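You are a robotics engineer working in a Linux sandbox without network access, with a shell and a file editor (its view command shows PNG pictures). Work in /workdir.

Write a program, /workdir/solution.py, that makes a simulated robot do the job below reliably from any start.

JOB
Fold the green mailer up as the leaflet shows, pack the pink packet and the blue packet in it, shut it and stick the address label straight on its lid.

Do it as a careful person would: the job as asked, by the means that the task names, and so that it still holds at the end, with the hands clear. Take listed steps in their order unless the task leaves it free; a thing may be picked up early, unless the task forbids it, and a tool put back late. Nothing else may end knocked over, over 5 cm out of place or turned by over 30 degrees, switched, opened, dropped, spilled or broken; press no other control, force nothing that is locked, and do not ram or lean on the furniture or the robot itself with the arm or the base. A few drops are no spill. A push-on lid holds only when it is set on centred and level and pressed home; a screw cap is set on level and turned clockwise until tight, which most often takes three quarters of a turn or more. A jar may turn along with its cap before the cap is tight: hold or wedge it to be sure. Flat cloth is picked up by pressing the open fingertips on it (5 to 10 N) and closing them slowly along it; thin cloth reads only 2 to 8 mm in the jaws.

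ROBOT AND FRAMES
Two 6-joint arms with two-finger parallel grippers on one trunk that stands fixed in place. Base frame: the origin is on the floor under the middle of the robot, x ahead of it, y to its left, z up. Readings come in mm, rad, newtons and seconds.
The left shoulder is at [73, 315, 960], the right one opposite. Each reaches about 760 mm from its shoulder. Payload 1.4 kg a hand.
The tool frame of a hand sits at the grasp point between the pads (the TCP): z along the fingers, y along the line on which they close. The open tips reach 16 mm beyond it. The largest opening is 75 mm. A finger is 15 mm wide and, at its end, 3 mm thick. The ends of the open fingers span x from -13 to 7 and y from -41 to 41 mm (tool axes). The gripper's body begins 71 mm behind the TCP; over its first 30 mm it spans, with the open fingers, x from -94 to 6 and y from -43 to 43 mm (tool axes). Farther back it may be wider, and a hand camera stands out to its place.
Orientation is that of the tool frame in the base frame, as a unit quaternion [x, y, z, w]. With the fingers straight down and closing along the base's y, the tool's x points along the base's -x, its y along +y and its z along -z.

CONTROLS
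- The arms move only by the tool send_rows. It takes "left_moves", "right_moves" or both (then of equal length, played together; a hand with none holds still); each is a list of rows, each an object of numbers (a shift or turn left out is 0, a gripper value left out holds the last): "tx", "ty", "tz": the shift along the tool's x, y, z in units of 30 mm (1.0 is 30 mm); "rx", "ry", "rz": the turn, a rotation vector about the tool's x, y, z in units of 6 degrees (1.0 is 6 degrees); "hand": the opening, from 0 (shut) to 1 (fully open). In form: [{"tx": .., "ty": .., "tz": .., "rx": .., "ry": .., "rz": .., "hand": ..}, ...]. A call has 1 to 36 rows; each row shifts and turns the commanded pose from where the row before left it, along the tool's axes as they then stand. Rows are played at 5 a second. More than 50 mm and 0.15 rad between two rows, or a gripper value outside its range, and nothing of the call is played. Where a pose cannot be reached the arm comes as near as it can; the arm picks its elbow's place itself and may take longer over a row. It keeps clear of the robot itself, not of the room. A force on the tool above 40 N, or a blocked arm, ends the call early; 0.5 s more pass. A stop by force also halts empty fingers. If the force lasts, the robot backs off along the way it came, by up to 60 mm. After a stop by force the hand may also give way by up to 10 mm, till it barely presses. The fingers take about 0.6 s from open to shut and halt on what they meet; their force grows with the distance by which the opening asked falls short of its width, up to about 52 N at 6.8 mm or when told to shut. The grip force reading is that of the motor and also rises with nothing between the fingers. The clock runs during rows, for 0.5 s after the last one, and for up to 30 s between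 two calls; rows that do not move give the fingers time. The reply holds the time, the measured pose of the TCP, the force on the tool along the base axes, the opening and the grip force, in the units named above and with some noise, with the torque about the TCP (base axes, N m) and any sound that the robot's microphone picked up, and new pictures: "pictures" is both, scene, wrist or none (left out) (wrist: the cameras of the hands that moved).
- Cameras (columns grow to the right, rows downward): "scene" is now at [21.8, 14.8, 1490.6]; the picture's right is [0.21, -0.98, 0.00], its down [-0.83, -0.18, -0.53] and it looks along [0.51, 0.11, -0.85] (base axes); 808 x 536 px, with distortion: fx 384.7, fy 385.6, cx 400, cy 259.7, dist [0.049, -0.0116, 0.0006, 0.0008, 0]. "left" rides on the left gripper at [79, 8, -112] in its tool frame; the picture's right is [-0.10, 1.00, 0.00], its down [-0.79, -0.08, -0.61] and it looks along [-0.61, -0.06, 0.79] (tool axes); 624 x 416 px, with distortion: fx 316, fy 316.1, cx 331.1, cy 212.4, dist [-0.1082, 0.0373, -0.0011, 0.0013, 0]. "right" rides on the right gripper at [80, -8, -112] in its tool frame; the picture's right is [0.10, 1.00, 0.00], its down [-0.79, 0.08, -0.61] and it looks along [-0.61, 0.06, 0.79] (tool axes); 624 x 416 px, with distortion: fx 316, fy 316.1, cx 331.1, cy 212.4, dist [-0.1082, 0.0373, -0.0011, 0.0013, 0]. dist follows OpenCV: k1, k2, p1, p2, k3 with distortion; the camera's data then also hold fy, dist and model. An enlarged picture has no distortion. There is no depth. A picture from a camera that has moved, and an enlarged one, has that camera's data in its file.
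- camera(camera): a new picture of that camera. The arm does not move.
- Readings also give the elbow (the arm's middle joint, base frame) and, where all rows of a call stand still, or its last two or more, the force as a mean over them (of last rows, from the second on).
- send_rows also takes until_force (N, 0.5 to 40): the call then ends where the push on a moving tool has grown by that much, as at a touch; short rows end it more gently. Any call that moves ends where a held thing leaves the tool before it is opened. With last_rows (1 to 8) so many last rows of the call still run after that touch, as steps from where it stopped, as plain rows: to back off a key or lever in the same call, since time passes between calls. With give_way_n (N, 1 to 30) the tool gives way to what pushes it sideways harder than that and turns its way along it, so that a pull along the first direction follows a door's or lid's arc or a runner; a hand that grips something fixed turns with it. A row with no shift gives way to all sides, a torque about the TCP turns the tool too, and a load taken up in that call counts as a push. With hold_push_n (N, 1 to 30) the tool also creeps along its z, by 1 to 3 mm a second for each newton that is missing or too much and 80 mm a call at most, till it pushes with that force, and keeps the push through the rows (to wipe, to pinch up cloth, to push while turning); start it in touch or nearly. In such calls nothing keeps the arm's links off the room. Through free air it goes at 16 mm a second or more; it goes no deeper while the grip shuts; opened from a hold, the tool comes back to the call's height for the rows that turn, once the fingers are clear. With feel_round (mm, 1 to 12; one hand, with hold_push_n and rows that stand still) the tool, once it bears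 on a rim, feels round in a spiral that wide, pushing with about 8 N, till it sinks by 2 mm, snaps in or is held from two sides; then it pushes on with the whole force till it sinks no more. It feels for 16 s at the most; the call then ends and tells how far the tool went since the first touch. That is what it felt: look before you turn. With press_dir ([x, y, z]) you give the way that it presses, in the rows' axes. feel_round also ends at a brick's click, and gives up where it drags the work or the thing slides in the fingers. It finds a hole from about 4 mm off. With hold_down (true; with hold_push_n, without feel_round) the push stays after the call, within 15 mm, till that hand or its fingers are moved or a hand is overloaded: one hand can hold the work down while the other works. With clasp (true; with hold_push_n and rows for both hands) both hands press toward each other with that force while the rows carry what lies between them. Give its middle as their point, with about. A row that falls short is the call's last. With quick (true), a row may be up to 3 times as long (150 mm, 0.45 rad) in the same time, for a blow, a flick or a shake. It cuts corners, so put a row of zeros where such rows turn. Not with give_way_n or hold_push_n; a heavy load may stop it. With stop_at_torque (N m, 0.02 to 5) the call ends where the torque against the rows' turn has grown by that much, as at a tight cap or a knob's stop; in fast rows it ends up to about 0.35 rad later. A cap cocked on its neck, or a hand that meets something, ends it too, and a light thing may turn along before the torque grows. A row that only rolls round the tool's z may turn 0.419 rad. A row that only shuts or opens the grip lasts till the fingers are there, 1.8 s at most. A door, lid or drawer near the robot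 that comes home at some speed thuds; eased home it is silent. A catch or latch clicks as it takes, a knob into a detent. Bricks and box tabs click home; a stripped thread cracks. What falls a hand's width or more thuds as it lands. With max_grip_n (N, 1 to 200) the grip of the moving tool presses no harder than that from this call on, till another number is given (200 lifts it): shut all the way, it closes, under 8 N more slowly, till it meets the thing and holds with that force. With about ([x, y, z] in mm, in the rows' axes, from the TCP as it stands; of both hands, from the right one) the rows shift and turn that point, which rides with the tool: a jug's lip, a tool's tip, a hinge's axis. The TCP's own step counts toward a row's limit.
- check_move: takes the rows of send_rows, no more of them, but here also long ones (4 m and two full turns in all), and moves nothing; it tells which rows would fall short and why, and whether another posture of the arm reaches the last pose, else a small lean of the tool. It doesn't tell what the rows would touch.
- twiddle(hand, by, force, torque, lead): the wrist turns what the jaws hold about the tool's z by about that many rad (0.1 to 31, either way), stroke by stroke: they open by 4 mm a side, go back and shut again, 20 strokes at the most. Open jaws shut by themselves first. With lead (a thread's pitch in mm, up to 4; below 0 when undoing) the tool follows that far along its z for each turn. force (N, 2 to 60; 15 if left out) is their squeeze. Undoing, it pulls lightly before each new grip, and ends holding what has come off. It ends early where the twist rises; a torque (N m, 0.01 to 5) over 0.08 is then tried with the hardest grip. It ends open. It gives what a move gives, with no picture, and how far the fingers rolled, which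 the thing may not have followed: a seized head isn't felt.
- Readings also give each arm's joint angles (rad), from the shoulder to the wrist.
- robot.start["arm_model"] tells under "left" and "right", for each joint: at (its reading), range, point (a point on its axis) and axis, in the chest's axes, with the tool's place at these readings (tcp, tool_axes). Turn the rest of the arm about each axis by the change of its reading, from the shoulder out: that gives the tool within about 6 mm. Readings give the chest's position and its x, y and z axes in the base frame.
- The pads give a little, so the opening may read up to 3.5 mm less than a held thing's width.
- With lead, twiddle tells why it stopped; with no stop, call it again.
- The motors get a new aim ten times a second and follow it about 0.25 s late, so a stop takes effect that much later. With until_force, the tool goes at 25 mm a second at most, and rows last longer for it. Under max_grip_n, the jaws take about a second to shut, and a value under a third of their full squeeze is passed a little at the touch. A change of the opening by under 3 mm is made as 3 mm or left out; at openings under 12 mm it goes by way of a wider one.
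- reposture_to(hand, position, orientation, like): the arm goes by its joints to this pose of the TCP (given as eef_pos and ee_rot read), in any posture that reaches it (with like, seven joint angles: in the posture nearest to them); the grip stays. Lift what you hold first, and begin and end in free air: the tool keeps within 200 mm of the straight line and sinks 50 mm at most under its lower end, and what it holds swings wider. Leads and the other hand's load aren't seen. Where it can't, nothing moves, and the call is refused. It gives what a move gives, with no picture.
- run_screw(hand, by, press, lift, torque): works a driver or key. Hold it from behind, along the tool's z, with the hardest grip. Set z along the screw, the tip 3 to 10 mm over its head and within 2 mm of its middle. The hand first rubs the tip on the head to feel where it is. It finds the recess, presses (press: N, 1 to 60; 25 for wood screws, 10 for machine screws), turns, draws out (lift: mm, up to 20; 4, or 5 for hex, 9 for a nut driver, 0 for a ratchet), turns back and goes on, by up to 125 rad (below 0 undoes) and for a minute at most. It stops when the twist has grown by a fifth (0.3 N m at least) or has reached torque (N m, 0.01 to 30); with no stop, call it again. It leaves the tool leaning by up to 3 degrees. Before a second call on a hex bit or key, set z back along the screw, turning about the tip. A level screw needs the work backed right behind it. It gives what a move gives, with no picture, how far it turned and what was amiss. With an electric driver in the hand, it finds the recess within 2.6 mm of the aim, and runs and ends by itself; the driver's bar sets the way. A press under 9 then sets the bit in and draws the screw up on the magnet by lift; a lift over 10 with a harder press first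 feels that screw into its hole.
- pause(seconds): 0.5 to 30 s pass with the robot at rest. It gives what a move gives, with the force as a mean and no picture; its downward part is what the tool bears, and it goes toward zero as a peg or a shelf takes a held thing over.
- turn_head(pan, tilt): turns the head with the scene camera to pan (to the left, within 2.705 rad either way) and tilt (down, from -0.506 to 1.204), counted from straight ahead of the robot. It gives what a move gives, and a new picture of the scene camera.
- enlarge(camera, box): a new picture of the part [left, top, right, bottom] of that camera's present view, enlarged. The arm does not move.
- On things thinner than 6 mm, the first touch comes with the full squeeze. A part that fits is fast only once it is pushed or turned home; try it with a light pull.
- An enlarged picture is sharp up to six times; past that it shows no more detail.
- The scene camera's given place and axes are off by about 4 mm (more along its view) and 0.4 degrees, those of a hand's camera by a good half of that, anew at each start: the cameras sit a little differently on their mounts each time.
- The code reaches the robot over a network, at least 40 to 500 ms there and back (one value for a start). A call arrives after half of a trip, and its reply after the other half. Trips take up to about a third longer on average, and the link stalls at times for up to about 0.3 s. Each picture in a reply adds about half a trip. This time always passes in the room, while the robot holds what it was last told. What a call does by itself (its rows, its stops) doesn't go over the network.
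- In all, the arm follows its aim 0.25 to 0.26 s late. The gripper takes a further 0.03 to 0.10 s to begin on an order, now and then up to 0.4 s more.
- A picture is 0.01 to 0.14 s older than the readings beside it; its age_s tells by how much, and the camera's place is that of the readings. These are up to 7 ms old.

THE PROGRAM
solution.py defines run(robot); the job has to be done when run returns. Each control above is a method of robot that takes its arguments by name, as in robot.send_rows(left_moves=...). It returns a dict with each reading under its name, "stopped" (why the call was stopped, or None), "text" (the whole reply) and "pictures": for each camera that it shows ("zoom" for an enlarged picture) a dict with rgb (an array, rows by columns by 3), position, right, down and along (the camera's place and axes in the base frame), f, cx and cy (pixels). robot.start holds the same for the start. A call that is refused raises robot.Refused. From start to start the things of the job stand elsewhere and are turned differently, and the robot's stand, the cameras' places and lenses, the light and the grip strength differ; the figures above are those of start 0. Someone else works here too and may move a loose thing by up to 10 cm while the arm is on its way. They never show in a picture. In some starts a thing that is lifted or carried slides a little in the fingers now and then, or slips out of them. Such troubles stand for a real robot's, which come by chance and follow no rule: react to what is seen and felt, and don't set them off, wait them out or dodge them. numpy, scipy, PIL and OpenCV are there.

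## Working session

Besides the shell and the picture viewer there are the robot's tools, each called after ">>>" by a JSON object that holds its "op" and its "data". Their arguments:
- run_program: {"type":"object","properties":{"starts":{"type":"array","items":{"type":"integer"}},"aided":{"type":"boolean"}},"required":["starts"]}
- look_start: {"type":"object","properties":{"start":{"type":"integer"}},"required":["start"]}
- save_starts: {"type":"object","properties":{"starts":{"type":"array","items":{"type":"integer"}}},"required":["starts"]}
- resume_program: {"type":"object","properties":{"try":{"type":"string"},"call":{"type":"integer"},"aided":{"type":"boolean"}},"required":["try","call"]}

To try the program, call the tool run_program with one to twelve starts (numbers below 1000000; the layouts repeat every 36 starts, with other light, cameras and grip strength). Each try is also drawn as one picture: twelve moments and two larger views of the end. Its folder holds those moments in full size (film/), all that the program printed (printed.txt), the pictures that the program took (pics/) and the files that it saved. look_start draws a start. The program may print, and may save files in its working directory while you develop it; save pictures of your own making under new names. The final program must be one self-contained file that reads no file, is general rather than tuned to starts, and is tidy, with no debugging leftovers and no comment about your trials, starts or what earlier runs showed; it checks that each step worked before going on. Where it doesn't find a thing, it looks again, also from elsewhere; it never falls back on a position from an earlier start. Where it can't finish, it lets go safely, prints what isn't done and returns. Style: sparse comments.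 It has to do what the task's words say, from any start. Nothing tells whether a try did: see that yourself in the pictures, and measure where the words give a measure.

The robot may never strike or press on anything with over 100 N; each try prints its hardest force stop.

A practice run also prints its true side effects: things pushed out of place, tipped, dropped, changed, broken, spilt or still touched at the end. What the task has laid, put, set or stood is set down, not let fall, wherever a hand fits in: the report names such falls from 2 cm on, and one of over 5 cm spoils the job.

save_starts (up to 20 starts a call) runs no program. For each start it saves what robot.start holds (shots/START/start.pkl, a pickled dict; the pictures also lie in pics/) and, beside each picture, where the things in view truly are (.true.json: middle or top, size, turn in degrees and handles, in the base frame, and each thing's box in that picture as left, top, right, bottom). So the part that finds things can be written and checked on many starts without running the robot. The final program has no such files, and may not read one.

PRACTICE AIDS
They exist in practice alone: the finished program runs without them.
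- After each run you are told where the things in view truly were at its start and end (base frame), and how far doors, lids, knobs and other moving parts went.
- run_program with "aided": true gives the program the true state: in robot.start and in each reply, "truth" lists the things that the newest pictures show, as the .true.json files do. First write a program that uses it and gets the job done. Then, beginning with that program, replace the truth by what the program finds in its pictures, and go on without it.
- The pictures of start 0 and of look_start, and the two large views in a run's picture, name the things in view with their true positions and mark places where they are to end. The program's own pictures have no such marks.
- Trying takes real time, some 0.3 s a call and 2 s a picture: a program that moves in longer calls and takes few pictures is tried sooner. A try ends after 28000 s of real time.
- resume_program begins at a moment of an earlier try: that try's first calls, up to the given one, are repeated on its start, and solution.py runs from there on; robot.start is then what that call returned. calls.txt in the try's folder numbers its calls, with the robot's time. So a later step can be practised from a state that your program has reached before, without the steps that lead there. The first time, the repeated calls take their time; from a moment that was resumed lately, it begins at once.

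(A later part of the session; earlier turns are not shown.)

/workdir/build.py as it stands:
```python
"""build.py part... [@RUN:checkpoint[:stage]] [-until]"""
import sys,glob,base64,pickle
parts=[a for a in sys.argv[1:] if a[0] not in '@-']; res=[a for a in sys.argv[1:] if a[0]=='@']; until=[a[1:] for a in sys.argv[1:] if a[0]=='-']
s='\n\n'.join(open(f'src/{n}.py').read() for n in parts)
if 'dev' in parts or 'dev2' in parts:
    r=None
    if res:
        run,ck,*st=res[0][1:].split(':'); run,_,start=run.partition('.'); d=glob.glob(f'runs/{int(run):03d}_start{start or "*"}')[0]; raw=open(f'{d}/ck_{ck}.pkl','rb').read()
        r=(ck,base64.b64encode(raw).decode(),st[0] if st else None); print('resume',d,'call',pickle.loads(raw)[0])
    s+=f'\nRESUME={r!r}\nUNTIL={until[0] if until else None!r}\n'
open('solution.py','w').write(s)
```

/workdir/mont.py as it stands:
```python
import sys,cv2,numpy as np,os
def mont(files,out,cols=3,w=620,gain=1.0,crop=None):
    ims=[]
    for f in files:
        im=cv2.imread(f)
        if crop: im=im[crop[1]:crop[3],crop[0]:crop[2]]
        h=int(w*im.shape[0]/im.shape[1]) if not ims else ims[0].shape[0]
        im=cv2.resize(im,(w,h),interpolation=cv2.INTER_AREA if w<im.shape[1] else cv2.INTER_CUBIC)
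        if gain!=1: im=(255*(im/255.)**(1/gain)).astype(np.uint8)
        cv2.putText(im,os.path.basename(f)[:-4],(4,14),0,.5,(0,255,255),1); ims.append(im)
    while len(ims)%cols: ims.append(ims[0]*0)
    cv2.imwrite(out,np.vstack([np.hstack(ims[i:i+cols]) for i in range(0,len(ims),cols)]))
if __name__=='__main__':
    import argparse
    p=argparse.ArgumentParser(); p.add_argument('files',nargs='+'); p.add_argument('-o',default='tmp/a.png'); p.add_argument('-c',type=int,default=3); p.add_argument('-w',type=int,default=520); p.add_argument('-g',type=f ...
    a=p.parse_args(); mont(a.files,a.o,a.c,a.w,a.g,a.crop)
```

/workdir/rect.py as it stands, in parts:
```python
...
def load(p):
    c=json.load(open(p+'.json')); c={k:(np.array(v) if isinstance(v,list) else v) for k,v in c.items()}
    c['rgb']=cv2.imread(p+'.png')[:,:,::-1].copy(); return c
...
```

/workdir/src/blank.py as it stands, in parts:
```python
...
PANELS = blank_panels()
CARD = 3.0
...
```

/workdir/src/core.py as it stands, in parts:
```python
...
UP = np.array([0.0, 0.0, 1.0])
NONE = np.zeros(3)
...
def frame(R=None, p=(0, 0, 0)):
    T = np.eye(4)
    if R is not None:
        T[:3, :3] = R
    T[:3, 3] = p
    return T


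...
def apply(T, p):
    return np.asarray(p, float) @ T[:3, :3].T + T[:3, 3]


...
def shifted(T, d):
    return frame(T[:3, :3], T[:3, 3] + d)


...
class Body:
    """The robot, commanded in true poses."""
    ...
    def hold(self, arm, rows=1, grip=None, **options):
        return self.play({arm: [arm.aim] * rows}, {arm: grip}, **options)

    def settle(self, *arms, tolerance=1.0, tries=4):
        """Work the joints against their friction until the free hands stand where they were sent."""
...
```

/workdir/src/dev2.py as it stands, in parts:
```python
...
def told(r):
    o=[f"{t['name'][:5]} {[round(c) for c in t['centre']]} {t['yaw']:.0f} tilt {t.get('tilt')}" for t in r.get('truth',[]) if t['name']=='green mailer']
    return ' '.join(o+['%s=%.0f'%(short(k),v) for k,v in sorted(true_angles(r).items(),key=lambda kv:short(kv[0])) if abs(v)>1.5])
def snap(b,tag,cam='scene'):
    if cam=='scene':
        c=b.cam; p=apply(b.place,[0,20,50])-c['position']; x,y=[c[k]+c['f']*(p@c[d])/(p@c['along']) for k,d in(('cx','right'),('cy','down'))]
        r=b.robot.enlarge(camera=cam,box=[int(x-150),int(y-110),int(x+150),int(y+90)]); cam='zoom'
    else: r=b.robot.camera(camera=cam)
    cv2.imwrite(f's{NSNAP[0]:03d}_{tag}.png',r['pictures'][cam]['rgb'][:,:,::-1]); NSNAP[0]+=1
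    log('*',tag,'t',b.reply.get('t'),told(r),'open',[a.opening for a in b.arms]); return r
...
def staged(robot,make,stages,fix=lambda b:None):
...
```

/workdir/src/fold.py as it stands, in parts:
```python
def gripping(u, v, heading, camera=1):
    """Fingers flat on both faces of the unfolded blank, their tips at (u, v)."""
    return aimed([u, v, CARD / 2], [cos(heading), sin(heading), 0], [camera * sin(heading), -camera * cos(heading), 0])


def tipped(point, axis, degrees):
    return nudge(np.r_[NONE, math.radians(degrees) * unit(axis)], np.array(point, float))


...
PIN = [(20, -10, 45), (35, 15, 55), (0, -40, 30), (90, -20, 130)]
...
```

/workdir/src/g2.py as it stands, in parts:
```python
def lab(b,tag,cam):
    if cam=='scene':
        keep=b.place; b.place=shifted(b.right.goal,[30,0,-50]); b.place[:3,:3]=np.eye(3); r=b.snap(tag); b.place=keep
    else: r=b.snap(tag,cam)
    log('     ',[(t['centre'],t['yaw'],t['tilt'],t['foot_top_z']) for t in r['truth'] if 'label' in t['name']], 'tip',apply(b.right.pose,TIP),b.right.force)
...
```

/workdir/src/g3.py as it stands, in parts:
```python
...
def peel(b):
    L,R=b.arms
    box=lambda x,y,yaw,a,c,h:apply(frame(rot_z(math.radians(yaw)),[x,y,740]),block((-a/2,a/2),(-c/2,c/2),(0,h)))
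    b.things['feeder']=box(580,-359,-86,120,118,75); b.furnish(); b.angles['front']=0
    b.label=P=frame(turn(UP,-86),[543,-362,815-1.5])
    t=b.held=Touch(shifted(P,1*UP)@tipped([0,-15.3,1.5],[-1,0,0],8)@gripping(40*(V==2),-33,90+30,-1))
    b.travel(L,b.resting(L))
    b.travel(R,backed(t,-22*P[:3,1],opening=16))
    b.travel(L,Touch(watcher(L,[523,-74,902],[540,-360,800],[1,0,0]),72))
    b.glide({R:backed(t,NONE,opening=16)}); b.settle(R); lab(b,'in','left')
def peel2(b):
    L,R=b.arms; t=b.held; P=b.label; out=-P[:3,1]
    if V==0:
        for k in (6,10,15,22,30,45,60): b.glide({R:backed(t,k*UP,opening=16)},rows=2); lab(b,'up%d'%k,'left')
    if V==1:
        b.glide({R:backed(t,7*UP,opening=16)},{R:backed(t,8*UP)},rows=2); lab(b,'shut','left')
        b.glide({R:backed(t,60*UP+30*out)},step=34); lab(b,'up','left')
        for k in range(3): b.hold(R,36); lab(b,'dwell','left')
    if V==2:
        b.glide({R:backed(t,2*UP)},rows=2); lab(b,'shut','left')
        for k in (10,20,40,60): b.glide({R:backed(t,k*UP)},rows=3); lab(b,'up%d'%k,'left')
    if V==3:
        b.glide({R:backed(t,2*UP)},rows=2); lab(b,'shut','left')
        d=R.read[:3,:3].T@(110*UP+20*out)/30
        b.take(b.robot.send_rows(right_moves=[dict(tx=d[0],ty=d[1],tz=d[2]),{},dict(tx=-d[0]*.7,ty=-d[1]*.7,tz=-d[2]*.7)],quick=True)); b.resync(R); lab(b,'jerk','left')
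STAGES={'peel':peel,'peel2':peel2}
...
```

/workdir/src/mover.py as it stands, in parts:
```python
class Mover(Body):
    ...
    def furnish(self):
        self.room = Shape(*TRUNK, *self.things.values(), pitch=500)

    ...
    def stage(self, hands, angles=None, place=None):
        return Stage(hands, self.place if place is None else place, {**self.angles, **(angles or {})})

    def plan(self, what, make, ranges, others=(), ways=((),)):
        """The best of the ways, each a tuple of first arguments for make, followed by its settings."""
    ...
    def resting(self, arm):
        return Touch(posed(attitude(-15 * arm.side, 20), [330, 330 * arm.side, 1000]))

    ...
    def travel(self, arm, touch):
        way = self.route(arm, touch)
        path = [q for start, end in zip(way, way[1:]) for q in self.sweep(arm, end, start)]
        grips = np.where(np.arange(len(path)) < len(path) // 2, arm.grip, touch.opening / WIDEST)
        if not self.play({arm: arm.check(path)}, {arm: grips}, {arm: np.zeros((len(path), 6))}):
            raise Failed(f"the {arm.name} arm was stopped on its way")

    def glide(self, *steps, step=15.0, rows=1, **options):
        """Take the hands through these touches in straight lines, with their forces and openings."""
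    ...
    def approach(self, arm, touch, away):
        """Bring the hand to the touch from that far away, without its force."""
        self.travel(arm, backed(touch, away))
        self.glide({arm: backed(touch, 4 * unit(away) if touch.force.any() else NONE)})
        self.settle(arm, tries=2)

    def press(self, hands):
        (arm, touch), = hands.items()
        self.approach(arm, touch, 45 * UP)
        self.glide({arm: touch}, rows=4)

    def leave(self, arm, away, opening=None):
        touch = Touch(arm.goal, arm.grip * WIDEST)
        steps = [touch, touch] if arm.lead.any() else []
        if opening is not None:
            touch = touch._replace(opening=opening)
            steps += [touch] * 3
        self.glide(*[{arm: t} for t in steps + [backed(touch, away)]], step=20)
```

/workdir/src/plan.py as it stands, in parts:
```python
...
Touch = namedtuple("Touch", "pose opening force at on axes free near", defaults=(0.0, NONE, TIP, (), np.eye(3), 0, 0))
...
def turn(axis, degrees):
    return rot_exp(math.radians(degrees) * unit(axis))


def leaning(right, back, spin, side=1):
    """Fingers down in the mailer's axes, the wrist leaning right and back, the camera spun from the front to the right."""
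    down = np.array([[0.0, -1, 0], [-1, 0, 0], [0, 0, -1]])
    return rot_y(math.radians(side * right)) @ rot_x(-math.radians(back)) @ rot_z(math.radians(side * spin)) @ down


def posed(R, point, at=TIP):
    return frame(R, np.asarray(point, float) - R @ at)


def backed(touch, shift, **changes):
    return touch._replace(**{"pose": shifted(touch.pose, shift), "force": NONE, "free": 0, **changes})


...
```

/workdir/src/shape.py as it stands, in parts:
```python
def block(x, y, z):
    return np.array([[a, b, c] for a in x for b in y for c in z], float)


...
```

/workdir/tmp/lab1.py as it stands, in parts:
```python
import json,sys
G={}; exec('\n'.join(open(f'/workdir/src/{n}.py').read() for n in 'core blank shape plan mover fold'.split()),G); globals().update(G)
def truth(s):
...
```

```bash
cd /workdir && for d in $(ls -dv runs/068*); do echo $d; grep -v '^plan\|^==\|^/' $d/log.txt | sed 's/ [LRg][a-z]*[= ].*open/ open/; s/\.0\([],)]\)/\1/g' | paste - - | cut -c1-220; done
```

```text
runs/068_start25
* in t 18.0 open [72, 16.2]	      [([543, -362, 815], -86, 0, [814, 816]), ([580, -359, 777], -86, 0, [740, 815])] tip [ 510.2 -365.1  819. ] [-1.2  0.4  0.8]
* up6 t 19.2 open [72, 16.2]	      [([543, -362, 816], -86, 0, [814, 817]), ([580, -359, 777], -86, 0, [740, 815])] tip [ 509.  -364.4  821.3] [-0.7 -0.1 -0.4]
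* up10 t 20.5 open [72, 16.2]	      [([543, -362, 820], -86, 0, [814, 826]), ([580, -359, 777], -86, 0, [740, 815])] tip [ 509.8 -365.   826.3] [ 1.   0.1 -2.5]
* up15 t 21.8 open [72, 16.2]	      [([543, -362, 825], -86, 0, [814, 835]), ([580, -359, 777], -86, 0, [740, 815])] tip [ 510.2 -365.4  831.1] [ 0.5 -0.9 -1.6]
* up22 t 23.0 open [72, 16.2]	      [([543, -362, 827], -86, 0, [814, 840]), ([580, -359, 777], -86, 0, [740, 815])] tip [ 509.5 -365.   837.9] [ 0.9  0.  -1.6]
* up30 t 24.3 open [72, 16.2]	      [([543, -362, 829], -86, 0, [814, 844]), ([580, -359, 777], -86, 0, [740, 815])] tip [ 510.4 -365.7  846.4] [ 1.   0.1 -2.9]
* up45 t 25.5 open [72, 16.2]	      [([543, -362, 815], -86, 0, [814, 816]), ([580, -359, 777], -86, 0, [740, 815])] tip [ 509.8 -364.6  861.3] [ 1.  -1.3 -1.8]
* up60 t 26.8 open [72, 16.2]	      [([543, -362, 815], -86, 0, [814, 816]), ([580, -359, 777], -86, 0, [740, 815])] tip [ 509.9 -365.   876.8] [ 1.8 -0.7 -1.9]
runs/068_start61
* in t 21.6 open [71.8, 16.3]	      [([543, -362, 815], -86, 0, [814, 816]), ([580, -359, 777], -86, 0, [740, 815])] tip [ 509.8 -365.7  817.7] [ 0.9 -1.6 -0.5]
* shut t 24.5 open [71.8, 0.2]	      [([543, -362, 818], -86, 0, [814, 821]), ([580, -359, 777], -86, 0, [740, 815])] tip [ 507.4 -363.3  817.5] [-0.8 -1.8 -0.3]
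* up t 26.3 open [71.8, 0.4]	      [([510, -363, 822], -89, 1, [816, 828]), ([546, -361, 779], -89, 1, [740, 819])] tip [ 475.  -362.6  826.9] [  6.6   0.2 -17.7]
* dwell t 34.8 open [71.8, 0.4]	      [([510, -362, 822], -89, 1, [816, 828]), ([546, -361, 779], -89, 1, [740, 818])] tip [ 475.  -362.6  826.8] [  4.3   0.1 -15.5]
* dwell t 43.4 open [71.8, 0.4]	      [([510, -363, 822], -89, 1, [816, 828]), ([546, -361, 779], -89, 1, [740, 818])] tip [ 475.  -362.6  826.8] [  3.8  -0.1 -15.4]
* dwell t 51.9 open [71.8, 0.4]	      [([510, -363, 822], -89, 1, [816, 828]), ([546, -362, 779], -89, 1, [740, 819])] tip [ 475.1 -362.7  827. ] [  3.   -0.  -14.8]
runs/068_start97
* in t 19.2 open [72, 15.6]	      [([543, -362, 816], -86, 0, [814, 817]), ([580, -359, 777], -86, 0, [740, 815])] tip [ 513.5 -403.3  819. ] [-2.3  1.3  2. ]
* shut t 20.3 open [72, 0]	      [([543, -362, 818], -86, 4, [814, 822]), ([580, -359, 777], -86, 0, [740, 815])] tip [ 512.9 -404.   818.7] [ 0.9 -1.4  0.5]
* up10 t 21.8 open [72, 0]	      [([543, -361, 822], -86, 17, [814, 830]), ([580, -359, 777], -86, 0, [740, 815])] tip [ 512.5 -404.   825.5] [ 2.7 -0.3 -3.3]
* up20 t 23.1 open [72, 0]	      [([541, -359, 829], -84, 17, [815, 843]), ([580, -359, 777], -86, 0, [740, 815])] tip [ 512.5 -402.3  835.8] [ 0.9 -0.9 -2.3]
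* up40 t 24.5 open [72, 0]	      [([538, -360, 842], -81, 28, [816, 869]), ([580, -359, 777], -86, 0, [740, 815])] tip [ 513.  -403.2  856.8] [ 0.5  0.6 -1.7]
* up60 t 25.8 open [72, 0]	      [([538, -360, 862], -81, 28, [835, 888]), ([580, -359, 777], -86, 0, [740, 815])] tip [ 512.9 -403.2  875.7] [ 1.  -0.5 -1.9]
runs/068_start133
* in t 22.6 open [72, 15.6]	      [([543, -362, 815], -86, 0, [814, 816]), ([580, -359, 777], -86, 0, [740, 815])] tip [ 508.3 -363.4  816.4] [-0.6  1.6 -2. ]
* shut t 24.6 open [72, 0.2]	      [([543, -362, 817], -86, 0, [814, 820]), ([580, -359, 777], -86, 0, [740, 815])] tip [ 508.  -362.5  816.9] [0.1 0.3 0.2]
* jerk t 26.7 open [72, 0.2]	      [([538, -368, 849], -86, 19, [832, 865]), ([507, -360, 777], -88, 0, [740, 815])] tip [ 504.7 -367.2  855.3] [-0.6 -0.8  1.7]
```

```bash
cd /workdir && python3 - <<'E'
s=open('src/g3.py').read()
s=s.replace("gripping(40*(V==2),-33,","gripping([40,22,0][V],-33,")
s=s[:s.index('    if V==0')]+'''    b.glide({R:backed(t,2*UP)},rows=2); lab(b,'shut','left')
    for k in (10,20,40,60,90): b.glide({R:backed(t,k*UP)},rows=3); lab(b,'up%d'%k,'left')
    lab(b,'up','right'); lab(b,'up','scene')
STAGES={'peel':peel,'peel2':peel2}
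def run(robot): staged(robot,make,STAGES,fix)
'''
open('src/g3.py','w').write(s)
E
python3 build.py core blank shape plan mover fold lid dev2 cal25 g1 g2 g3 && for v in 0 1; do V=$v python3 dry.py label | grep -v tip; done
```

```text
== peel2 17 s
== end 25 s
== peel2 17 s
== end 25 s
```

>>> {"op": "run_program", "data": {"starts": [25,61], "aided": true}}

```text
start 25: the program ran to its end; ended at 27 s after 20 calls; force stops 0; side effects: order label is still touched; picture: runs/069_start25/film.png
truly, at the start (base frame, mm): green mailer middle [390.0, -9.0, 742.0], turned -90.0 degrees; pink packet middle [367.0, 291.0, 749.0], turned -114.0 degrees; green mailer inside top [394.0, -9.0, 743.0], turned -90.0 degrees; blue packet middle [596.0, 221.0, 749.0], turned 99.0 degrees; address label middle [543.0, -362.0, 815.0], turned -86.0 degrees; green mailer right front ear middle [301.0, -120.0, 742.0], turned to -0.0 degrees (shut 90.0, open 0.0); green mailer right outer wall middle [390.0, -129.0, 742.0], turned to 0.0 degrees (shut 90.0, open 0.0); green mailer right wall top middle [390.0, -163.0, 742.0], turned to -0.0 degrees (shut 90.0, open 0.0); green mailer right inner wall middle [390.0, -198.0, 742.0], turned to -0.0 degrees (shut 90.0, open 0.0); green mailer front wall middle [300.0, -9.0, 742.0], turned to -0.0 degrees (shut 90.0, open 0.0); green mailer left front ear middle [301.0, 102.0, 742.0], turned to 0.0 degrees (shut 90.0, open 0.0); green mailer right back ear middle [479.0, -120.0, 742.0], turned to -0.0 degrees (shut 90.0, open 0.0); green mailer left wall top middle [390.0, 146.0, 742.0], turned to -0.0 degrees (shut 90.0, open 0.0); green mailer left outer wall middle [390.0, 111.0, 742.0], turned to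 0.0 degrees (shut 90.0, open 0.0); green mailer left inner wall middle [390.0, 181.0, 742.0], turned to -0.0 degrees (shut 90.0, open 0.0); green mailer back wall middle [481.0, -8.0, 742.0], turned to -0.1 degrees (shut 90.0, open 0.0)
truly, at the end (base frame, mm): green mailer middle [390.0, -9.0, 742.0], turned -90.0 degrees; pink packet middle [367.0, 291.0, 749.0], turned -114.0 degrees; green mailer inside top [394.0, -9.0, 743.0], turned -90.0 degrees; blue packet middle [596.0, 221.0, 749.0], turned 99.0 degrees; address label middle [538.0, -361.0, 891.0], turned -81.0 degrees; green mailer right back ear middle [479.0, -120.0, 742.0], turned to -0.0 degrees (shut 90.0, open 0.0); green mailer right lid wing middle [570.0, -109.0, 742.0], turned to -0.0 degrees (shut 90.0, open 0.0); label feeder middle [580.0, -359.0, 777.0], turned -86.0 degrees; green mailer right inner wall middle [390.0, -198.0, 742.0], turned to -0.0 degrees (shut 90.0, open 0.0); green mailer right wall top middle [390.0, -163.0, 742.0], turned to -0.0 degrees (shut 90.0, open 0.0); green mailer right outer wall middle [390.0, -129.0, 742.0], turned to 0.0 degrees (shut 90.0, open 0.0); teal swab middle [543.0, -539.0, 755.0], turned 1.0 degrees; teal swab middle [544.0, -564.0, 755.0], turned 1.0 degrees; green mailer lid middle [569.0, -8.0, 742.0], turned to 0.0 degrees (shut 90.0, open 0.0); oil stained swab middle [544.0, -589.0, 755.0], turned 1.0 degrees; green mailer tuck flap middle [655.0, -8.0, 741.0], turned to 0.0 degrees (shut 90.0, open 0.0)
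truly, parts that move: green mailer right front ear turns from 90 (shut) to 0 (open) degrees: -0 at the start, -0 to -0 on the way, -0 at the end; green mailer right outer wall turns from 90 (shut) to 0 (open) degrees: 0 at the start, 0 to 0 on the way, 0 at the end; green mailer right wall top turns from 90 (shut) to 0 (open) degrees: -0 at the start, -0 to -0 on the way, -0 at the end; green mailer right inner wall turns from 90 (shut) to 0 (open) degrees: -0 at the start, -0 to -0 on the way, -0 at the end; green mailer front wall turns from 90 (shut) to 0 (open) degrees: -0 at the start, -0 to -0 on the way, -0 at the end; green mailer left front ear turns from 90 (shut) to 0 (open) degrees: 0 at the start, 0 to 0 on the way, 0 at the end; green mailer right back ear turns from 90 (shut) to 0 (open) degrees: -0 at the start, -0 to -0 on the way, -0 at the end; green mailer left wall top turns from 90 (shut) to 0 (open) degrees: -0 at the start, -0 to -0 on the way, -0 at the end

start 61: the program ran to its end; ended at 35 s after 23 calls; force stops 0; side effects: order label is still touched; picture: runs/069_start61/film.png
truly, at the start (base frame, mm): green mailer middle [390.0, -8.0, 742.0], turned -90.0 degrees; pink packet middle [366.0, 291.0, 749.0], turned -114.0 degrees; green mailer inside top [394.0, -8.0, 743.0], turned -90.0 degrees; blue packet middle [596.0, 221.0, 749.0], turned 99.0 degrees; address label middle [543.0, -362.0, 815.0], turned -86.0 degrees; green mailer left front ear middle [301.0, 103.0, 742.0], turned to 0.0 degrees (shut 90.0, open 0.0); green mailer right front ear middle [301.0, -120.0, 742.0], turned to -0.0 degrees (shut 90.0, open 0.0); green mailer front wall middle [300.0, -9.0, 742.0], turned to -0.0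 degrees (shut 90.0, open 0.0); green mailer left wall top middle [390.0, 146.0, 742.0], turned to -0.0 degrees (shut 90.0, open 0.0); green mailer left outer wall middle [390.0, 112.0, 742.0], turned to 0.0 degrees (shut 90.0, open 0.0); green mailer left inner wall middle [390.0, 181.0, 742.0], turned to -0.0 degrees (shut 90.0, open 0.0); green mailer right outer wall middle [390.0, -129.0, 742.0], turned to 0.0 degrees (shut 90.0, open 0.0); green mailer right wall top middle [390.0, -163.0, 742.0], turned to -0.0 degrees (shut 90.0, open 0.0); green mailer right inner wall middle [390.0, -198.0, 742.0], turned to -0.0 degrees (shut 90.0, open 0.0); green mailer left back ear middle [479.0, 103.0, 742.0], turned to -0.0 degrees (shut 90.0, open 0.0); green mailer right back ear middle [479.0, -120.0, 742.0], turned to -0.0 degrees (shut 90.0, open 0.0)
truly, at the end (base frame, mm): green mailer middle [390.0, -8.0, 742.0], turned -90.0 degrees; pink packet middle [366.0, 291.0, 749.0], turned -114.0 degrees; green mailer inside top [394.0, -8.0, 743.0], turned -90.0 degrees; blue packet middle [596.0, 221.0, 749.0], turned 99.0 degrees; address label middle [543.0, -362.0, 905.0], turned -86.0 degrees; green mailer right lid wing middle [570.0, -109.0, 742.0], turned to -0.0 degrees (shut 90.0, open 0.0); green mailer right back ear middle [479.0, -120.0, 742.0], turned to -0.0 degrees (shut 90.0, open 0.0); label feeder middle [580.0, -359.0, 777.0], turned -86.0 degrees; green mailer right inner wall middle [390.0, -198.0, 742.0], turned to -0.0 degrees (shut 90.0, open 0.0); green mailer right wall top middle [390.0, -163.0, 742.0], turned to -0.0 degrees (shut 90.0, open 0.0); green mailer right outer wall middle [390.0, -129.0, 742.0], turned to 0.0 degrees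 (shut 90.0, open 0.0); teal swab middle [543.0, -539.0, 755.0], turned 1.0 degrees; green mailer lid middle [569.0, -8.0, 742.0], turned to 0.0 degrees (shut 90.0, open 0.0); green mailer back wall middle [481.0, -8.0, 742.0], turned to -0.1 degrees (shut 90.0, open 0.0); teal swab middle [544.0, -564.0, 755.0], turned 1.0 degrees; oil stained swab middle [544.0, -589.0, 755.0], turned 1.0 degrees
truly, parts that move: green mailer left front ear turns from 90 (shut) to 0 (open) degrees: 0 at the start, 0 to 0 on the way, 0 at the end; green mailer right front ear turns from 90 (shut) to 0 (open) degrees: -0 at the start, -0 to -0 on the way, -0 at the end; green mailer front wall turns from 90 (shut) to 0 (open) degrees: -0 at the start, -0 to -0 on the way, -0 at the end; green mailer left wall top turns from 90 (shut) to 0 (open) degrees: -0 at the start, -0 to -0 on the way, -0 at the end; green mailer left outer wall turns from 90 (shut) to 0 (open) degrees: 0 at the start, 0 to 0 on the way, 0 at the end; green mailer left inner wall turns from 90 (shut) to 0 (open) degrees: -0 at the start, -0 to -0 on the way, -0 at the end; green mailer right outer wall turns from 90 (shut) to 0 (open) degrees: 0 at the start, 0 to 0 on the way, 0 at the end; green mailer right wall top turns from 90 (shut) to 0 (open) degrees: -0 at the start, -0 to -0 on the way, -0 at the end
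```

```bash
cd /workdir && for d in $(ls -dv runs/069*); do echo $d; grep -v '^plan\|^==\|^/' $d/log.txt | sed 's/ [LRg][a-z]*[= ].*open/ open/; s/\.0\([],)]\)/\1/g' | paste - - | cut -c1-220; done; python3 mont.py runs/068_start97/s00[345]* runs/069_start25/s00[567]* runs/069_start61/s00[56]* -c 4 -w 440
```

```text
runs/069_start25
* in t 17.6 open [72, 16.2]	      [([543, -362, 815], -86, 0, [814, 816]), ([580, -359, 777], -86, 0, [740, 815])] tip [ 513.  -405.3  818.7] [-1.8  0.5  1.2]
* shut t 18.9 open [72, 0]	      [([543, -362, 818], -86, 2, [814, 821]), ([580, -359, 777], -86, 0, [740, 815])] tip [ 512.2 -404.8  817.2] [-0.8 -1.9 -0.4]
* up10 t 20.3 open [72, 0]	      [([543, -361, 822], -86, 18, [814, 830]), ([580, -359, 777], -86, 0, [740, 815])] tip [ 512.2 -403.9  826. ] [ 1.6 -0.6 -2.4]
* up20 t 21.8 open [72, 0]	      [([542, -360, 829], -84, 16, [815, 843]), ([580, -359, 777], -86, 0, [740, 815])] tip [ 513.2 -403.3  835.8] [ 1.2 -0.9 -2.4]
* up40 t 23.2 open [72, 0]	      [([538, -361, 843], -81, 28, [816, 869]), ([580, -359, 777], -86, 0, [740, 815])] tip [ 512.9 -403.5  856.8] [ 0.8 -0.5 -1.6]
* up60 t 24.7 open [72, 0]	      [([538, -361, 862], -81, 28, [836, 888]), ([580, -359, 777], -86, 0, [740, 815])] tip [ 512.4 -404.4  876.6] [ 1.5 -0.1 -2.7]
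* up90 t 26.1 open [72, 0]	      [([538, -361, 891], -81, 28, [865, 918]), ([580, -359, 777], -86, 0, [740, 815])] tip [ 513.  -404.5  906.3] [ 0.8 -0.4 -1.2]
* up t 26.1 open [72, 0]	      [([538, -361, 891], -81, 28, [865, 918]), ([580, -359, 777], -86, 0, [740, 815])] tip [ 513.  -404.5  906.3] [ 0.8 -0.4 -1.2]
* up t 26.1 open [72, 0]	      [([538, -361, 891], -81, 28, [865, 918]), ([580, -359, 777], -86, 0, [740, 815])] tip [ 513.  -404.5  906.3] [ 0.8 -0.4 -1.2]
runs/069_start61
* in t 21.7 open [71.8, 16.3]	      [([543, -362, 815], -86, 0, [814, 816]), ([580, -359, 777], -86, 0, [740, 815])] tip [ 511.5 -387.   816.9] [-0.8  0.6  0.5]
* shut t 23.4 open [71.8, 0.2]	      [([543, -362, 819], -86, 3, [815, 823]), ([580, -359, 777], -86, 0, [740, 815])] tip [ 511.9 -387.3  817.9] [ 0.8 -0.3  0.4]
* up10 t 25.4 open [71.8, 0.2]	      [([542, -361, 825], -86, 4, [819, 831]), ([580, -359, 777], -86, 0, [740, 815])] tip [ 510.9 -386.7  824.9] [ 2.4 -1.2 -2.4]
* up20 t 27.3 open [71.8, 0.2]	      [([542, -361, 835], -86, 4, [829, 841]), ([580, -359, 777], -86, 0, [740, 815])] tip [ 510.6 -386.7  835.3] [ 1.5  0.4 -1.3]
* up40 t 29.2 open [71.8, 0.2]	      [([542, -361, 854], -86, 4, [849, 860]), ([580, -359, 777], -86, 0, [740, 815])] tip [ 511.2 -387.4  855.8] [ 0.2 -1.8 -2. ]
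* up60 t 31.1 open [71.8, 0.2]	      [([543, -362, 875], -86, 4, [869, 881]), ([580, -359, 777], -86, 0, [740, 815])] tip [ 512.  -387.4  876.1] [ 0.9 -1.9 -1. ]
* up90 t 33.1 open [71.8, 0.2]	      [([543, -362, 905], -86, 4, [899, 911]), ([580, -359, 777], -86, 0, [740, 815])] tip [ 511.7 -387.6  906.6] [ 2.9 -1.4 -2.8]
* up t 33.1 open [71.8, 0.2]	      [([543, -362, 905], -86, 4, [899, 911]), ([580, -359, 777], -86, 0, [740, 815])] tip [ 511.7 -387.6  906.6] [ 2.9 -1.4 -2.8]
* up t 33.1 open [71.8, 0.2]	      [([543, -362, 905], -86, 5, [899, 911]), ([580, -359, 777], -86, 0, [740, 815])] tip [ 511.7 -387.6  906.6] [ 2.9 -1.4 -2.8]
```

View /workdir/tmp/a.png

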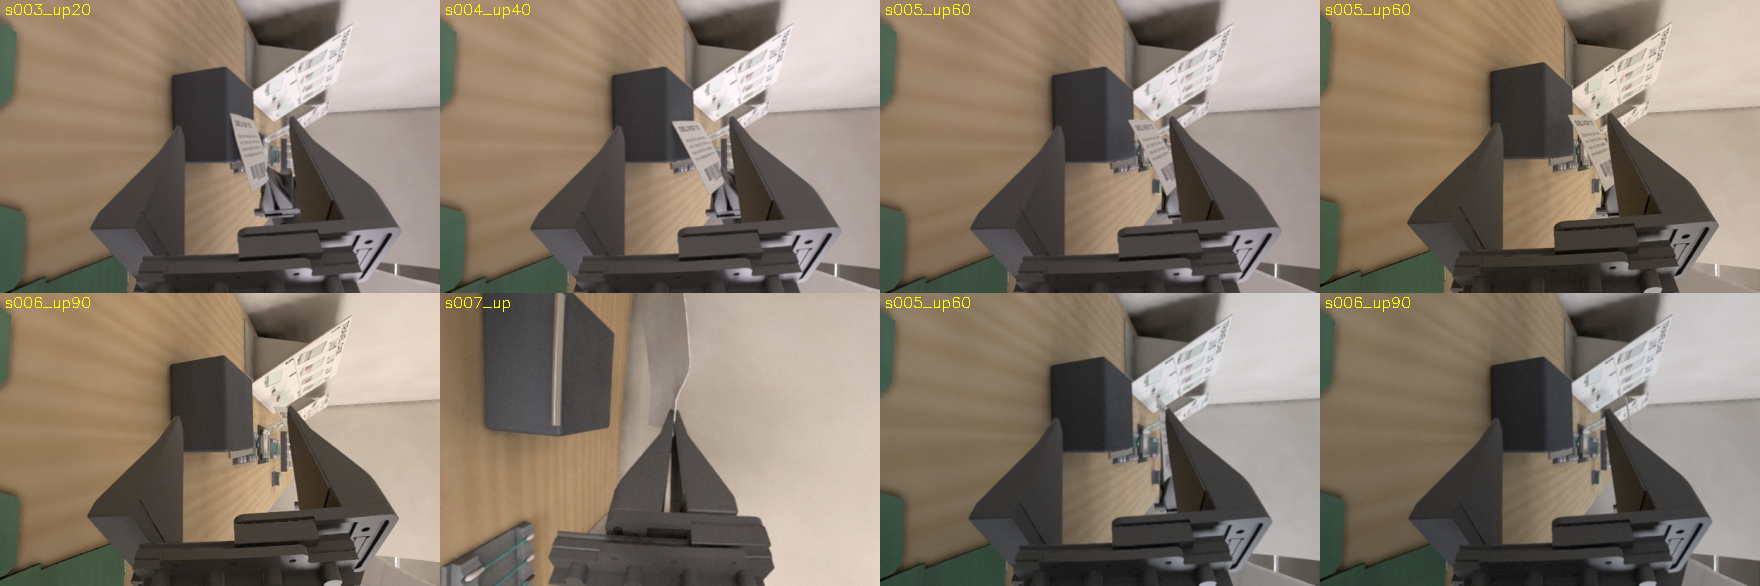

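```bash
cd /workdir && cat > tmp/lab2.py <<'E'
G={}; exec('\n'.join(open(f'/workdir/src/{n}.py').read() for n in 'core blank shape plan mover fold'.split()),G); globals().update(G)
import json,glob
im=cv2.imread('/workdir/runs/069_start25/s007_up.png')
c=json.load(open(sorted(glob.glob('/workdir/runs/069_start25/pics/*right.json'))[-1])); print({k:c[k] for k in c if k in('f','fx','fy','cx','cy','dist')})
T=frame(None,[1,0,-1.5])@tipped([0,-15.3,1.5],[-1,0,0],0)@gripping(40,-33,120,-1)
C=apply(T,[80,-8,-114.5]); Rm=T[:3,:3]@np.array([[.1,1,0],[-.79,.08,-.61],[-.61,.06,.79]]).T
f=c.get('f',c.get('fx')); K=np.array([[f,0,c['cx']],[0,f,c['cy']],[0,0,1]])
big=cv2.resize(im[:220,240:420],None,fx=4,fy=4,interpolation=cv2.INTER_CUBIC)
for u in range(-10,51,5):
  for v in(-46,46):
    p=cv2.projectPoints(((np.array([[u,v,0.]])-C)@Rm),np.zeros(3),np.zeros(3),K,np.array(c['dist']))[0].ravel()
    q=tuple(((p-[240,0]+.5)*4).astype(int).tolist()); cv2.circle(big,q,3,(0,0,255),-1); cv2.putText(big,str(u),(q[0]+40*(v<0)-40*(v>0),q[1]),0,.5,(0,0,255))
cv2.imwrite('/workdir/tmp/a.png',big)
E
python3 tmp/lab2.py
```

```text
{'f': 316.0, 'cx': 331.1, 'cy': 212.4, 'fy': 316.1, 'dist': [-0.1082, 0.0373, -0.0011, 0.0013, 0]}
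```

View /workdir/tmp/a.png

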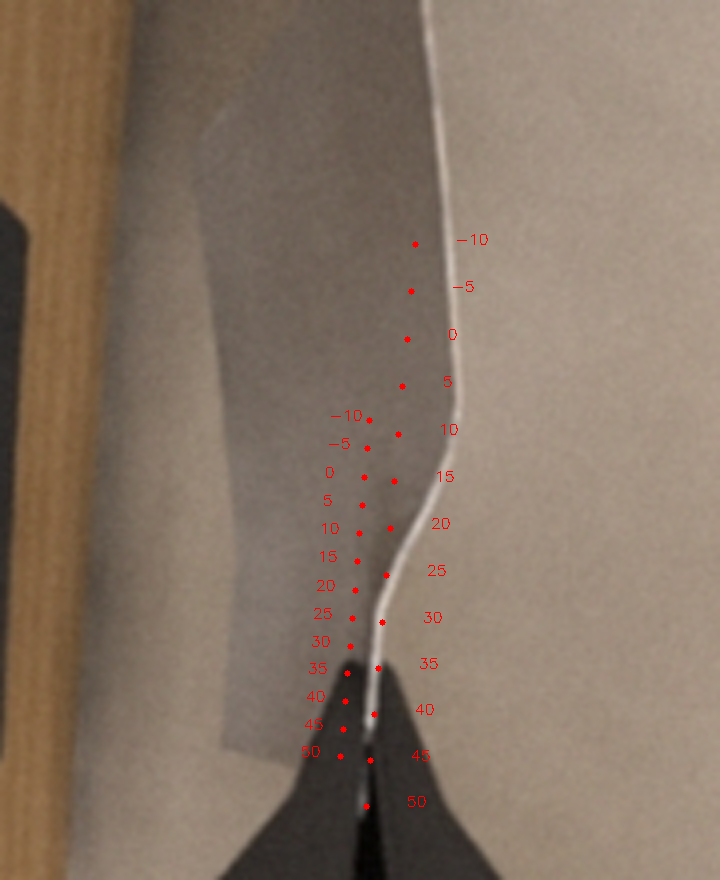

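```bash
cd /workdir && python3 - <<'E'
import cv2,glob,numpy as np
g=lambda im:(255*(im/255.)**.7).astype(np.uint8)
r=[g(cv2.resize(np.rot90(cv2.imread(glob.glob(f'runs/069_start25/s00{i}*')[0])[140:300,300:440]),None,fx=2.6,fy=2.6,interpolation=cv2.INTER_CUBIC)) for i in(1,2,3,4)]
h,w=r[0].shape[:2]
def sc(f):
    a=cv2.imread(f); H,W=a.shape[:2]; return cv2.resize(a[int(.15*H):int(.6*H),int(.35*W):int(.7*W)],(w,h))
s=[sc('runs/069_start25/s008_up.png'),sc('runs/069_start61/s008_up.png'),g(cv2.resize(np.rot90(cv2.imread('runs/069_start61/s007_up.png')[:220,235:428]),(w,h))),g(cv2.resize(np.rot90(cv2.imread(glob.glob('runs/068_start133/s002*')[0])[140:300,300:440]),(w,h)))]
cv2.imwrite('tmp/a.png',np.vstack([np.hstack(r),np.hstack(s)]))
E
```

```text
(no output)
```

View /workdir/tmp/a.png

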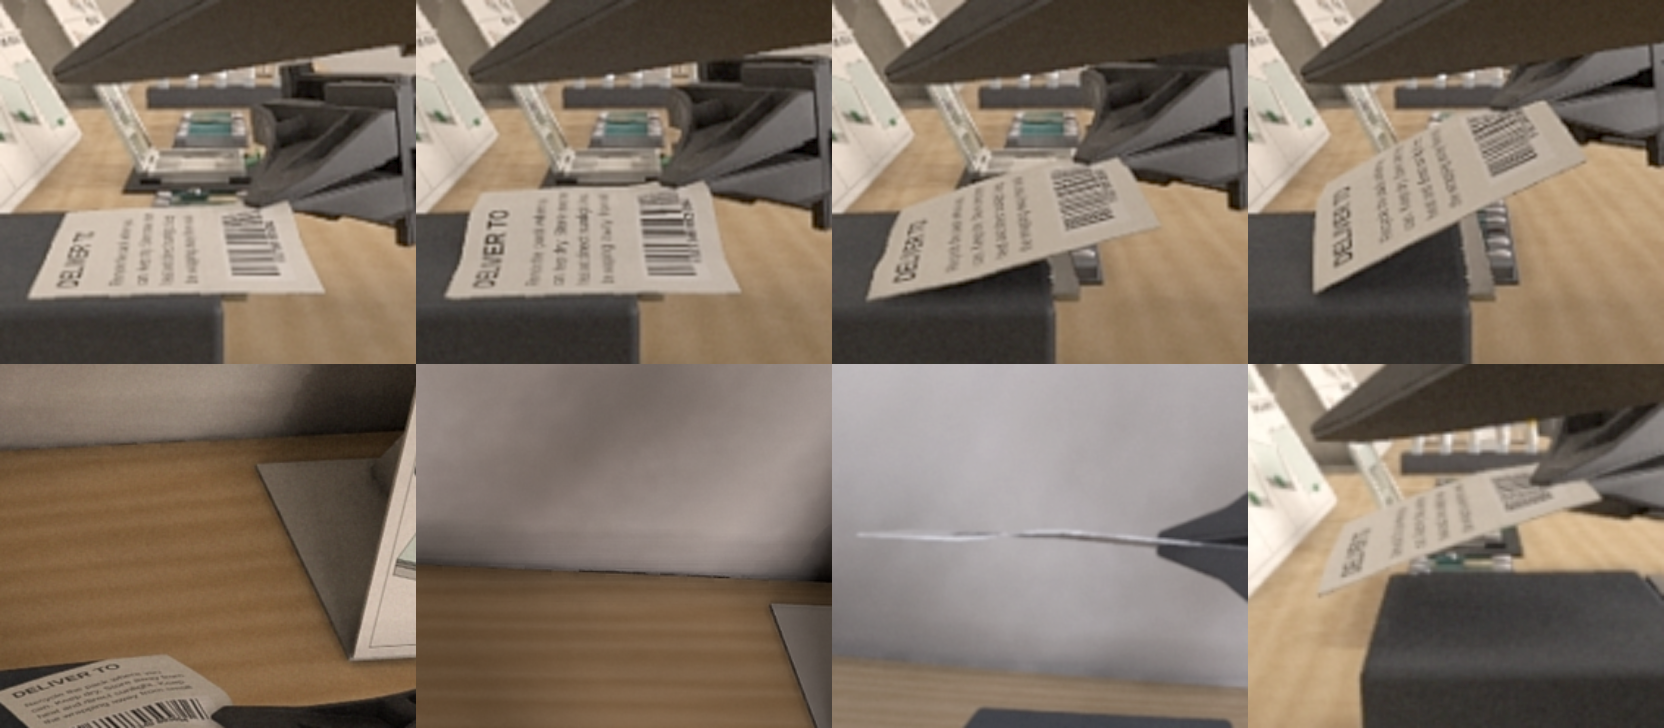

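```bash
cd /workdir && cat > src/label.py <<'E'
LABEL = np.array([100.0, 92.0])
LABEL_SPOT = np.array([18.0, 1.5, 64.0])


def label_grip(label, dip, slant, camera, droop=0.0, shift=0.0):
    """Fingers on the label's near edge, a third in from a corner, bending it up by `dip`; the rest of it slopes by `droop`."""
    near = tipped([0, 46, 0], [-1, 0, 0], droop) @ tipped([0, -15, 0], [-1, 0, 0], dip - droop)
    return Touch(label @ near @ shifted(gripping(-camera * (21 + shift) - 0.13 * slant, -32, 90 + slant, camera), -CARD / 2 * UP))


class Labeller(Closer):
    def plan_label(self, label, place):
        left, right = self.arms
        spot = place @ frame(None, LABEL_SPOT)

        def stages(camera, slant, take, lay, *pin):
            taken = label_grip(label, take, -camera * slant, camera)
            laid = label_grip(spot, lay, -camera * slant, camera, self.droop(lay))._replace(on=tuple(PANELS))
            held = {left: self.rubbing(-1, 0, 5, *pin, place)}
            return [self.stage({right: backed(taken, d, opening=18 + take)}, place=place) for d in (NONE, -25 * label[:3, 1], 60 * UP)] + [
                self.stage({right: backed(laid, d, opening=12), **held}, place=place) for d in (NONE, -35 * place[:3, 1])] + [
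                self.stage({right: backed(laid, 60 * UP)}, place=place)]

        return self.plan("stick the label on", stages, [(30, -30, 55), (8, 6, 50), (10, 8, 50)] + PIN[1:], ways=[(-1,), (1,)])

    def droop(self, dip):
        return max(0.0, (23 - dip) / 2.2)

    def rubbing(self, side, u, v, right, back, spin, place=None):
        place = self.place if place is None else place
        return Touch(place @ posed(leaning(right, back, spin, side), LABEL_SPOT + [u, v, 2]), force=-7 * UP, near=25)
E
cat > tmp/lab1.py <<'E'
import json,sys,os
G={}; exec('\n'.join(open(f'/workdir/src/{n}.py').read() for n in 'core blank shape plan mover fold lid label dev2'.split()),G); globals().update(G); G['log']=lambda *a:print(*a,end=' ')
def truth(s):
    th={}
    for c in ['scene','left','right']:
        for t in json.load(open(f'/workdir/shots/{s}/pics/000_{c}.true.json'))['things']: th[t['name']]=t
    return th
class Fake: start=pickle.load(open('/workdir/shots/25/start.pkl','rb'))
Body.take=G['_take']; b=Labeller(Fake); b.angles=dict.fromkeys(PANELS,90.)
for s in range(36):
    t=truth(s)['address label']; P=frame(turn(UP,t['yaw']),t['centre']); print(f"\n{s:2d} {t['centre'][:2]} {t['yaw']}",end=' ')
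    b.things={'feeder':apply(P,block((-60,60),(-15,96),(-75,0)))}; b.furnish()
    try: b.plan_label(P,frame(turn(UP,float(sys.argv[3])),[float(sys.argv[1]),float(sys.argv[2]),740]))
    except Failed: print('FAIL',end='')
E
SHOW=5 python3 tmp/lab1.py 385 20 -66 | sed 's/plan stick the label on//' | cut -c1-190
```

```text
 0 [653.0, -192.0] -121.0 Traceback (most recent call last):
  File "/workdir/tmp/lab1.py", line 13, in <module>
    try: b.plan_label(P,frame(turn(UP,float(sys.argv[3])),[float(sys.argv[1]),float(sys.argv[2]),740]))
         ~~~~~~~~~~~~^^^^^^^^^^^^^^^^^^^^^^^^^^^^^^^^^^^^^^^^^^^^^^^^^^^^^^^^^^^^^^^^^^^^^^^^^^^^^^^^^^
  File "<string>", line 1206, in plan_label
  File "<string>", line 635, in plan
  File "<string>", line 607, in choose
    return func(*args, **kwargs)
    vector_fun = VectorFunction(
        fun_wrapped,
    ...<6 lines>...
        workers=workers
    )
    self._update_fun()
    ~~~~~~~~~~~~~~~~^^
    self.f = self.fun_wrapped(xp_copy(self.x))
             ~~~~~~~~~~~~~~~~^^^^^^^^^^^^^^^^^
    return np.atleast_1d(self.fun(x))
                         ~~~~~~~~^^^
    return self.f(x, *self.args, **self.kwargs)
           ~~~~~~^^^^^^^^^^^^^^^^^^^^^^^^^^^^^^
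  File "<string>", line 599, in misfit
  File "<string>", line 596, in spare
  File "<string>", line 575, in margins
  File "<string>", line 516, in card_points
ValueError: need at least one array to concatenate
```

```bash
cd /workdir && sed -i 's/-camera \* (21 + shift) - 0.13 \* slant/-camera * (17 + shift)/; s/on=tuple(PANELS)/on=("lid", "tuck", "front")/' src/label.py && SHOW=5 python3 tmp/lab1.py 385 20 -66 2>&1 | sed 's/plan stick the label on//' | cut -c1-190 | tail -37
```

```text
 0 [653.0, -192.0] -121.0  [-1.   4.6 12.4 36.5 40.   7.8 64.6] {} 
 1 [414.0, -404.0] -73.0  [-1.   3.9 23.6 35.  37.8  6.  66.2] {} 
 2 [604.0, -450.0] -104.0  [-1.   3.7 15.4 35.4 43.6  6.9 68.3] {} 
 3 [419.0, -448.0] -70.0  [-1.   8.  23.4 37.9 36.9 10.6 66.5] {} 
 4 [441.0, -462.0] -72.0  [-1.   3.8 21.1 35.  36.8  9.6 68.1] {} 
 5 [395.0, -253.0] -109.0  [ -1.    4.5  49.2  35.7  40.5 -10.1  54.6] {} 
 6 [540.0, -277.0] -57.0  [-1.   7.5  8.9 37.6 36.7  9.7 67.1] {} 
 7 [427.0, -411.0] -98.0  [-1.   9.3 33.8 38.2 34.5  6.3 59.2] {} 
 8 [591.0, -331.0] -93.0  [-1.   6.4 16.3 37.3 43.6  8.  67.5] {} 
 9 [453.0, -270.0] -115.0  [-1.  10.2 40.6 39.9 37.  10.1 66.9] {} 
10 [415.0, -412.0] -71.0  [-1.   4.2 21.4 36.  41.2  4.6 62.4] {} 
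11 [215.0, -498.0] -83.0  [-1.  21.1 38.8 47.9 37.3 12.1 57.2] {} 
12 [540.0, -362.0] -64.0  [-1.   4.1 11.4 35.2 38.9  3.9 63.1] {} 
13 [490.0, -376.0] -70.0  [-1.   3.5 11.5 35.1 36.9  9.8 71.6] {} 
14 [424.0, -445.0] -135.0  [-1.   2.4 40.5 35.1 35.   6.  60.9] {} 
15 [555.0, -394.0] -60.0  [-1.   2.8 15.1 35.  36.7  9.4 68.4] {} 
16 [390.0, -309.0] -78.0  [-1.   9.7 33.9 38.1 38.4  8.1 69.8] {} 
17 [431.0, -332.0] -67.0  [-1.   5.7 17.  35.6 38.2  5.8 67.5] {} 
18 [455.0, -195.0] -95.0  [-1.   3.9 36.4 35.7 35.3  7.8 64.2] {} 
19 [436.0, -360.0] -90.0  [-1.   6.9 30.4 37.2 37.3 11.3 68.6] {} 
20 [327.0, -263.0] -113.0  [  1.  -10.6  50.   49.9  43.   30.   84.7] {} 
21 [636.0, -414.0] -119.0  [-1.   3.7 15.4 35.4 43.6  6.9 68.3] {} 
22 [331.0, -516.0] -100.0  [-1.  19.4 46.  47.7 38.9 12.6 64.1] {} 
23 [544.0, -412.0] -113.0  [-1.   7.9 21.5 37.8 38.4  6.3 64.9] {} 
24 [624.0, -416.0] -122.0  [-1.   3.7 15.4 35.4 43.6  6.9 68.3] {} 
25 [543.0, -362.0] -86.0  [-1.   4.  16.5 35.1 41.   7.6 68.1] {} 
26 [544.0, -396.0] -82.0  [-1.   4.2 12.7 35.9 37.5  8.5 67.9] {} 
27 [389.0, -369.0] -124.0  [-1.  -2.6 48.3 40.1 32.5  4.7 51.6] {} 
28 [507.0, -321.0] -119.0  [-1.   5.8 27.3 36.9 35.   7.2 62.5] {} 
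29 [440.0, -447.0] -71.0  [-1.   7.3 22.4 37.2 36.9 10.4 66.9] {} 
30 [523.0, -282.0] -130.0  [  1.  -18.6  12.7  47.5  44.4  29.4  84.4] {} 
31 [466.0, -357.0] -72.0  [-1.   4.  13.2 36.2 37.   9.6 67.8] {} 
32 [401.0, -422.0] -69.0  [-1.   7.3 23.4 37.2 37.3 11.4 69.5] {} 
33 [403.0, -238.0] -99.0  [-1.   0.2 49.7 36.1 37.3 11.6 70.7] {} 
34 [394.0, -340.0] -71.0  [-1.   9.2 27.3 38.9 43.8  7.5 67.2] {} 
35 [456.0, -352.0] -121.0  [-1.   2.7 38.5 34.8 36.9 10.  73. ] {} 
```

```bash
cd /workdir && cat >> src/label.py <<'E'

    def stick_label(self):
        left, right = self.arms
        label = self.label
        camera, slant, take, lay, *pin = self.plan_label(label, self.place)
        grip = partial(label_grip, slant=-camera * slant, camera=camera)
        self.travel(left, self.resting(left))
        self.approach(right, backed(grip(label, take), UP, opening=18 + take), -25 * label[:3, 1])
        self.hold(right, 1, 0, max_grip_n=200)
        self.snap("pinched", "right")
        self.glide({right: grip(shifted(label, 10 * UP), take, droop=take / 4)}, rows=3)
        self.snap("peeled", "right")
        self.glide({right: grip(shifted(label, 70 * UP), take, droop=take)})
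        self.snap("lifted", "right")
        spot = self.place @ frame(None, LABEL_SPOT)
        self.travel(right, grip(shifted(spot, 70 * UP), lay, droop=lay))
        self.glide({right: grip(shifted(spot, 12 * UP), lay, droop=lay)})
        self.settle(right)
        self.snap("over")
        self.glide(*[{right: grip(spot, lay, droop=droop)} for droop in np.linspace(lay, lay / 2, 4)], step=3)
        self.snap("half")
        self.glide(*[{right: grip(spot, lay, droop=droop)} for droop in np.linspace(lay / 2, self.droop(lay), 4)], step=3)
        self.snap("laid")
        self.press({left: self.rubbing(-1, 0, 5, *pin)})
        self.snap("held")
        self.leave(right, -35 * self.place[:3, 1] + 15 * UP, 12)
        self.snap("free")
        self.travel(right, self.resting(right))
        self.leave(left, 12 * UP)
        for u, v in ((0, 31), (33, 31), (33, 0), (33, -31), (0, -31), (-33, -31), (-33, 0), (-33, 31)):
            dab = self.rubbing(-1, u, v, *pin)
            self.glide(*[{left: t} for t in (backed(dab, 10 * UP), backed(dab, NONE), dab, dab, backed(dab, NONE), backed(dab, 10 * UP))], rows=2)
        self.travel(left, self.resting(left))
        self.snap("done")
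E
python3 - <<'E'
s=open('/workdir/src/dev2.py').read()
s=s.replace("""tilt {t.get('tilt')}" for t in r.get('truth',[]) if t['name']=='green mailer']""","""tilt {t.get('tilt')}"+(f" z {t['foot_top_z']}" if t['name'][0]!='g' else '') for t in r.get('truth',[]) if t['name'] in WATCH]""").replace("if abs(v)>1.5])","if abs(v)>1.5 and not(QUIET and abs(v-90)<4)])").replace("NAMES={","WATCH=['green mailer']; QUIET=False\nNAMES={",1)
open('/workdir/src/dev2.py','w').write(s)
E
cat > src/g2.py <<'E'
WATCH.append('address label'); QUIET=True
def peel(b):
    b.__class__=Labeller
    b.label=P=frame(turn(UP,-86),[543,-362,815]); b.things['feeder']=apply(P,block((-60,60),(-15,96),(-75,0))); b.furnish()
    b.look(); b.stick_label()
STAGES={'label':peel}
E
python3 build.py core blank shape plan mover fold lid label dev2 cal25 g1 g2 @61:end:label && python3 dry.py label
```

```text
resume runs/061_start25 call 515
plan stick the label on [-1.   4.9 18.1 36.1 36.7  9.5 70.1] {}
== end 74 s
```

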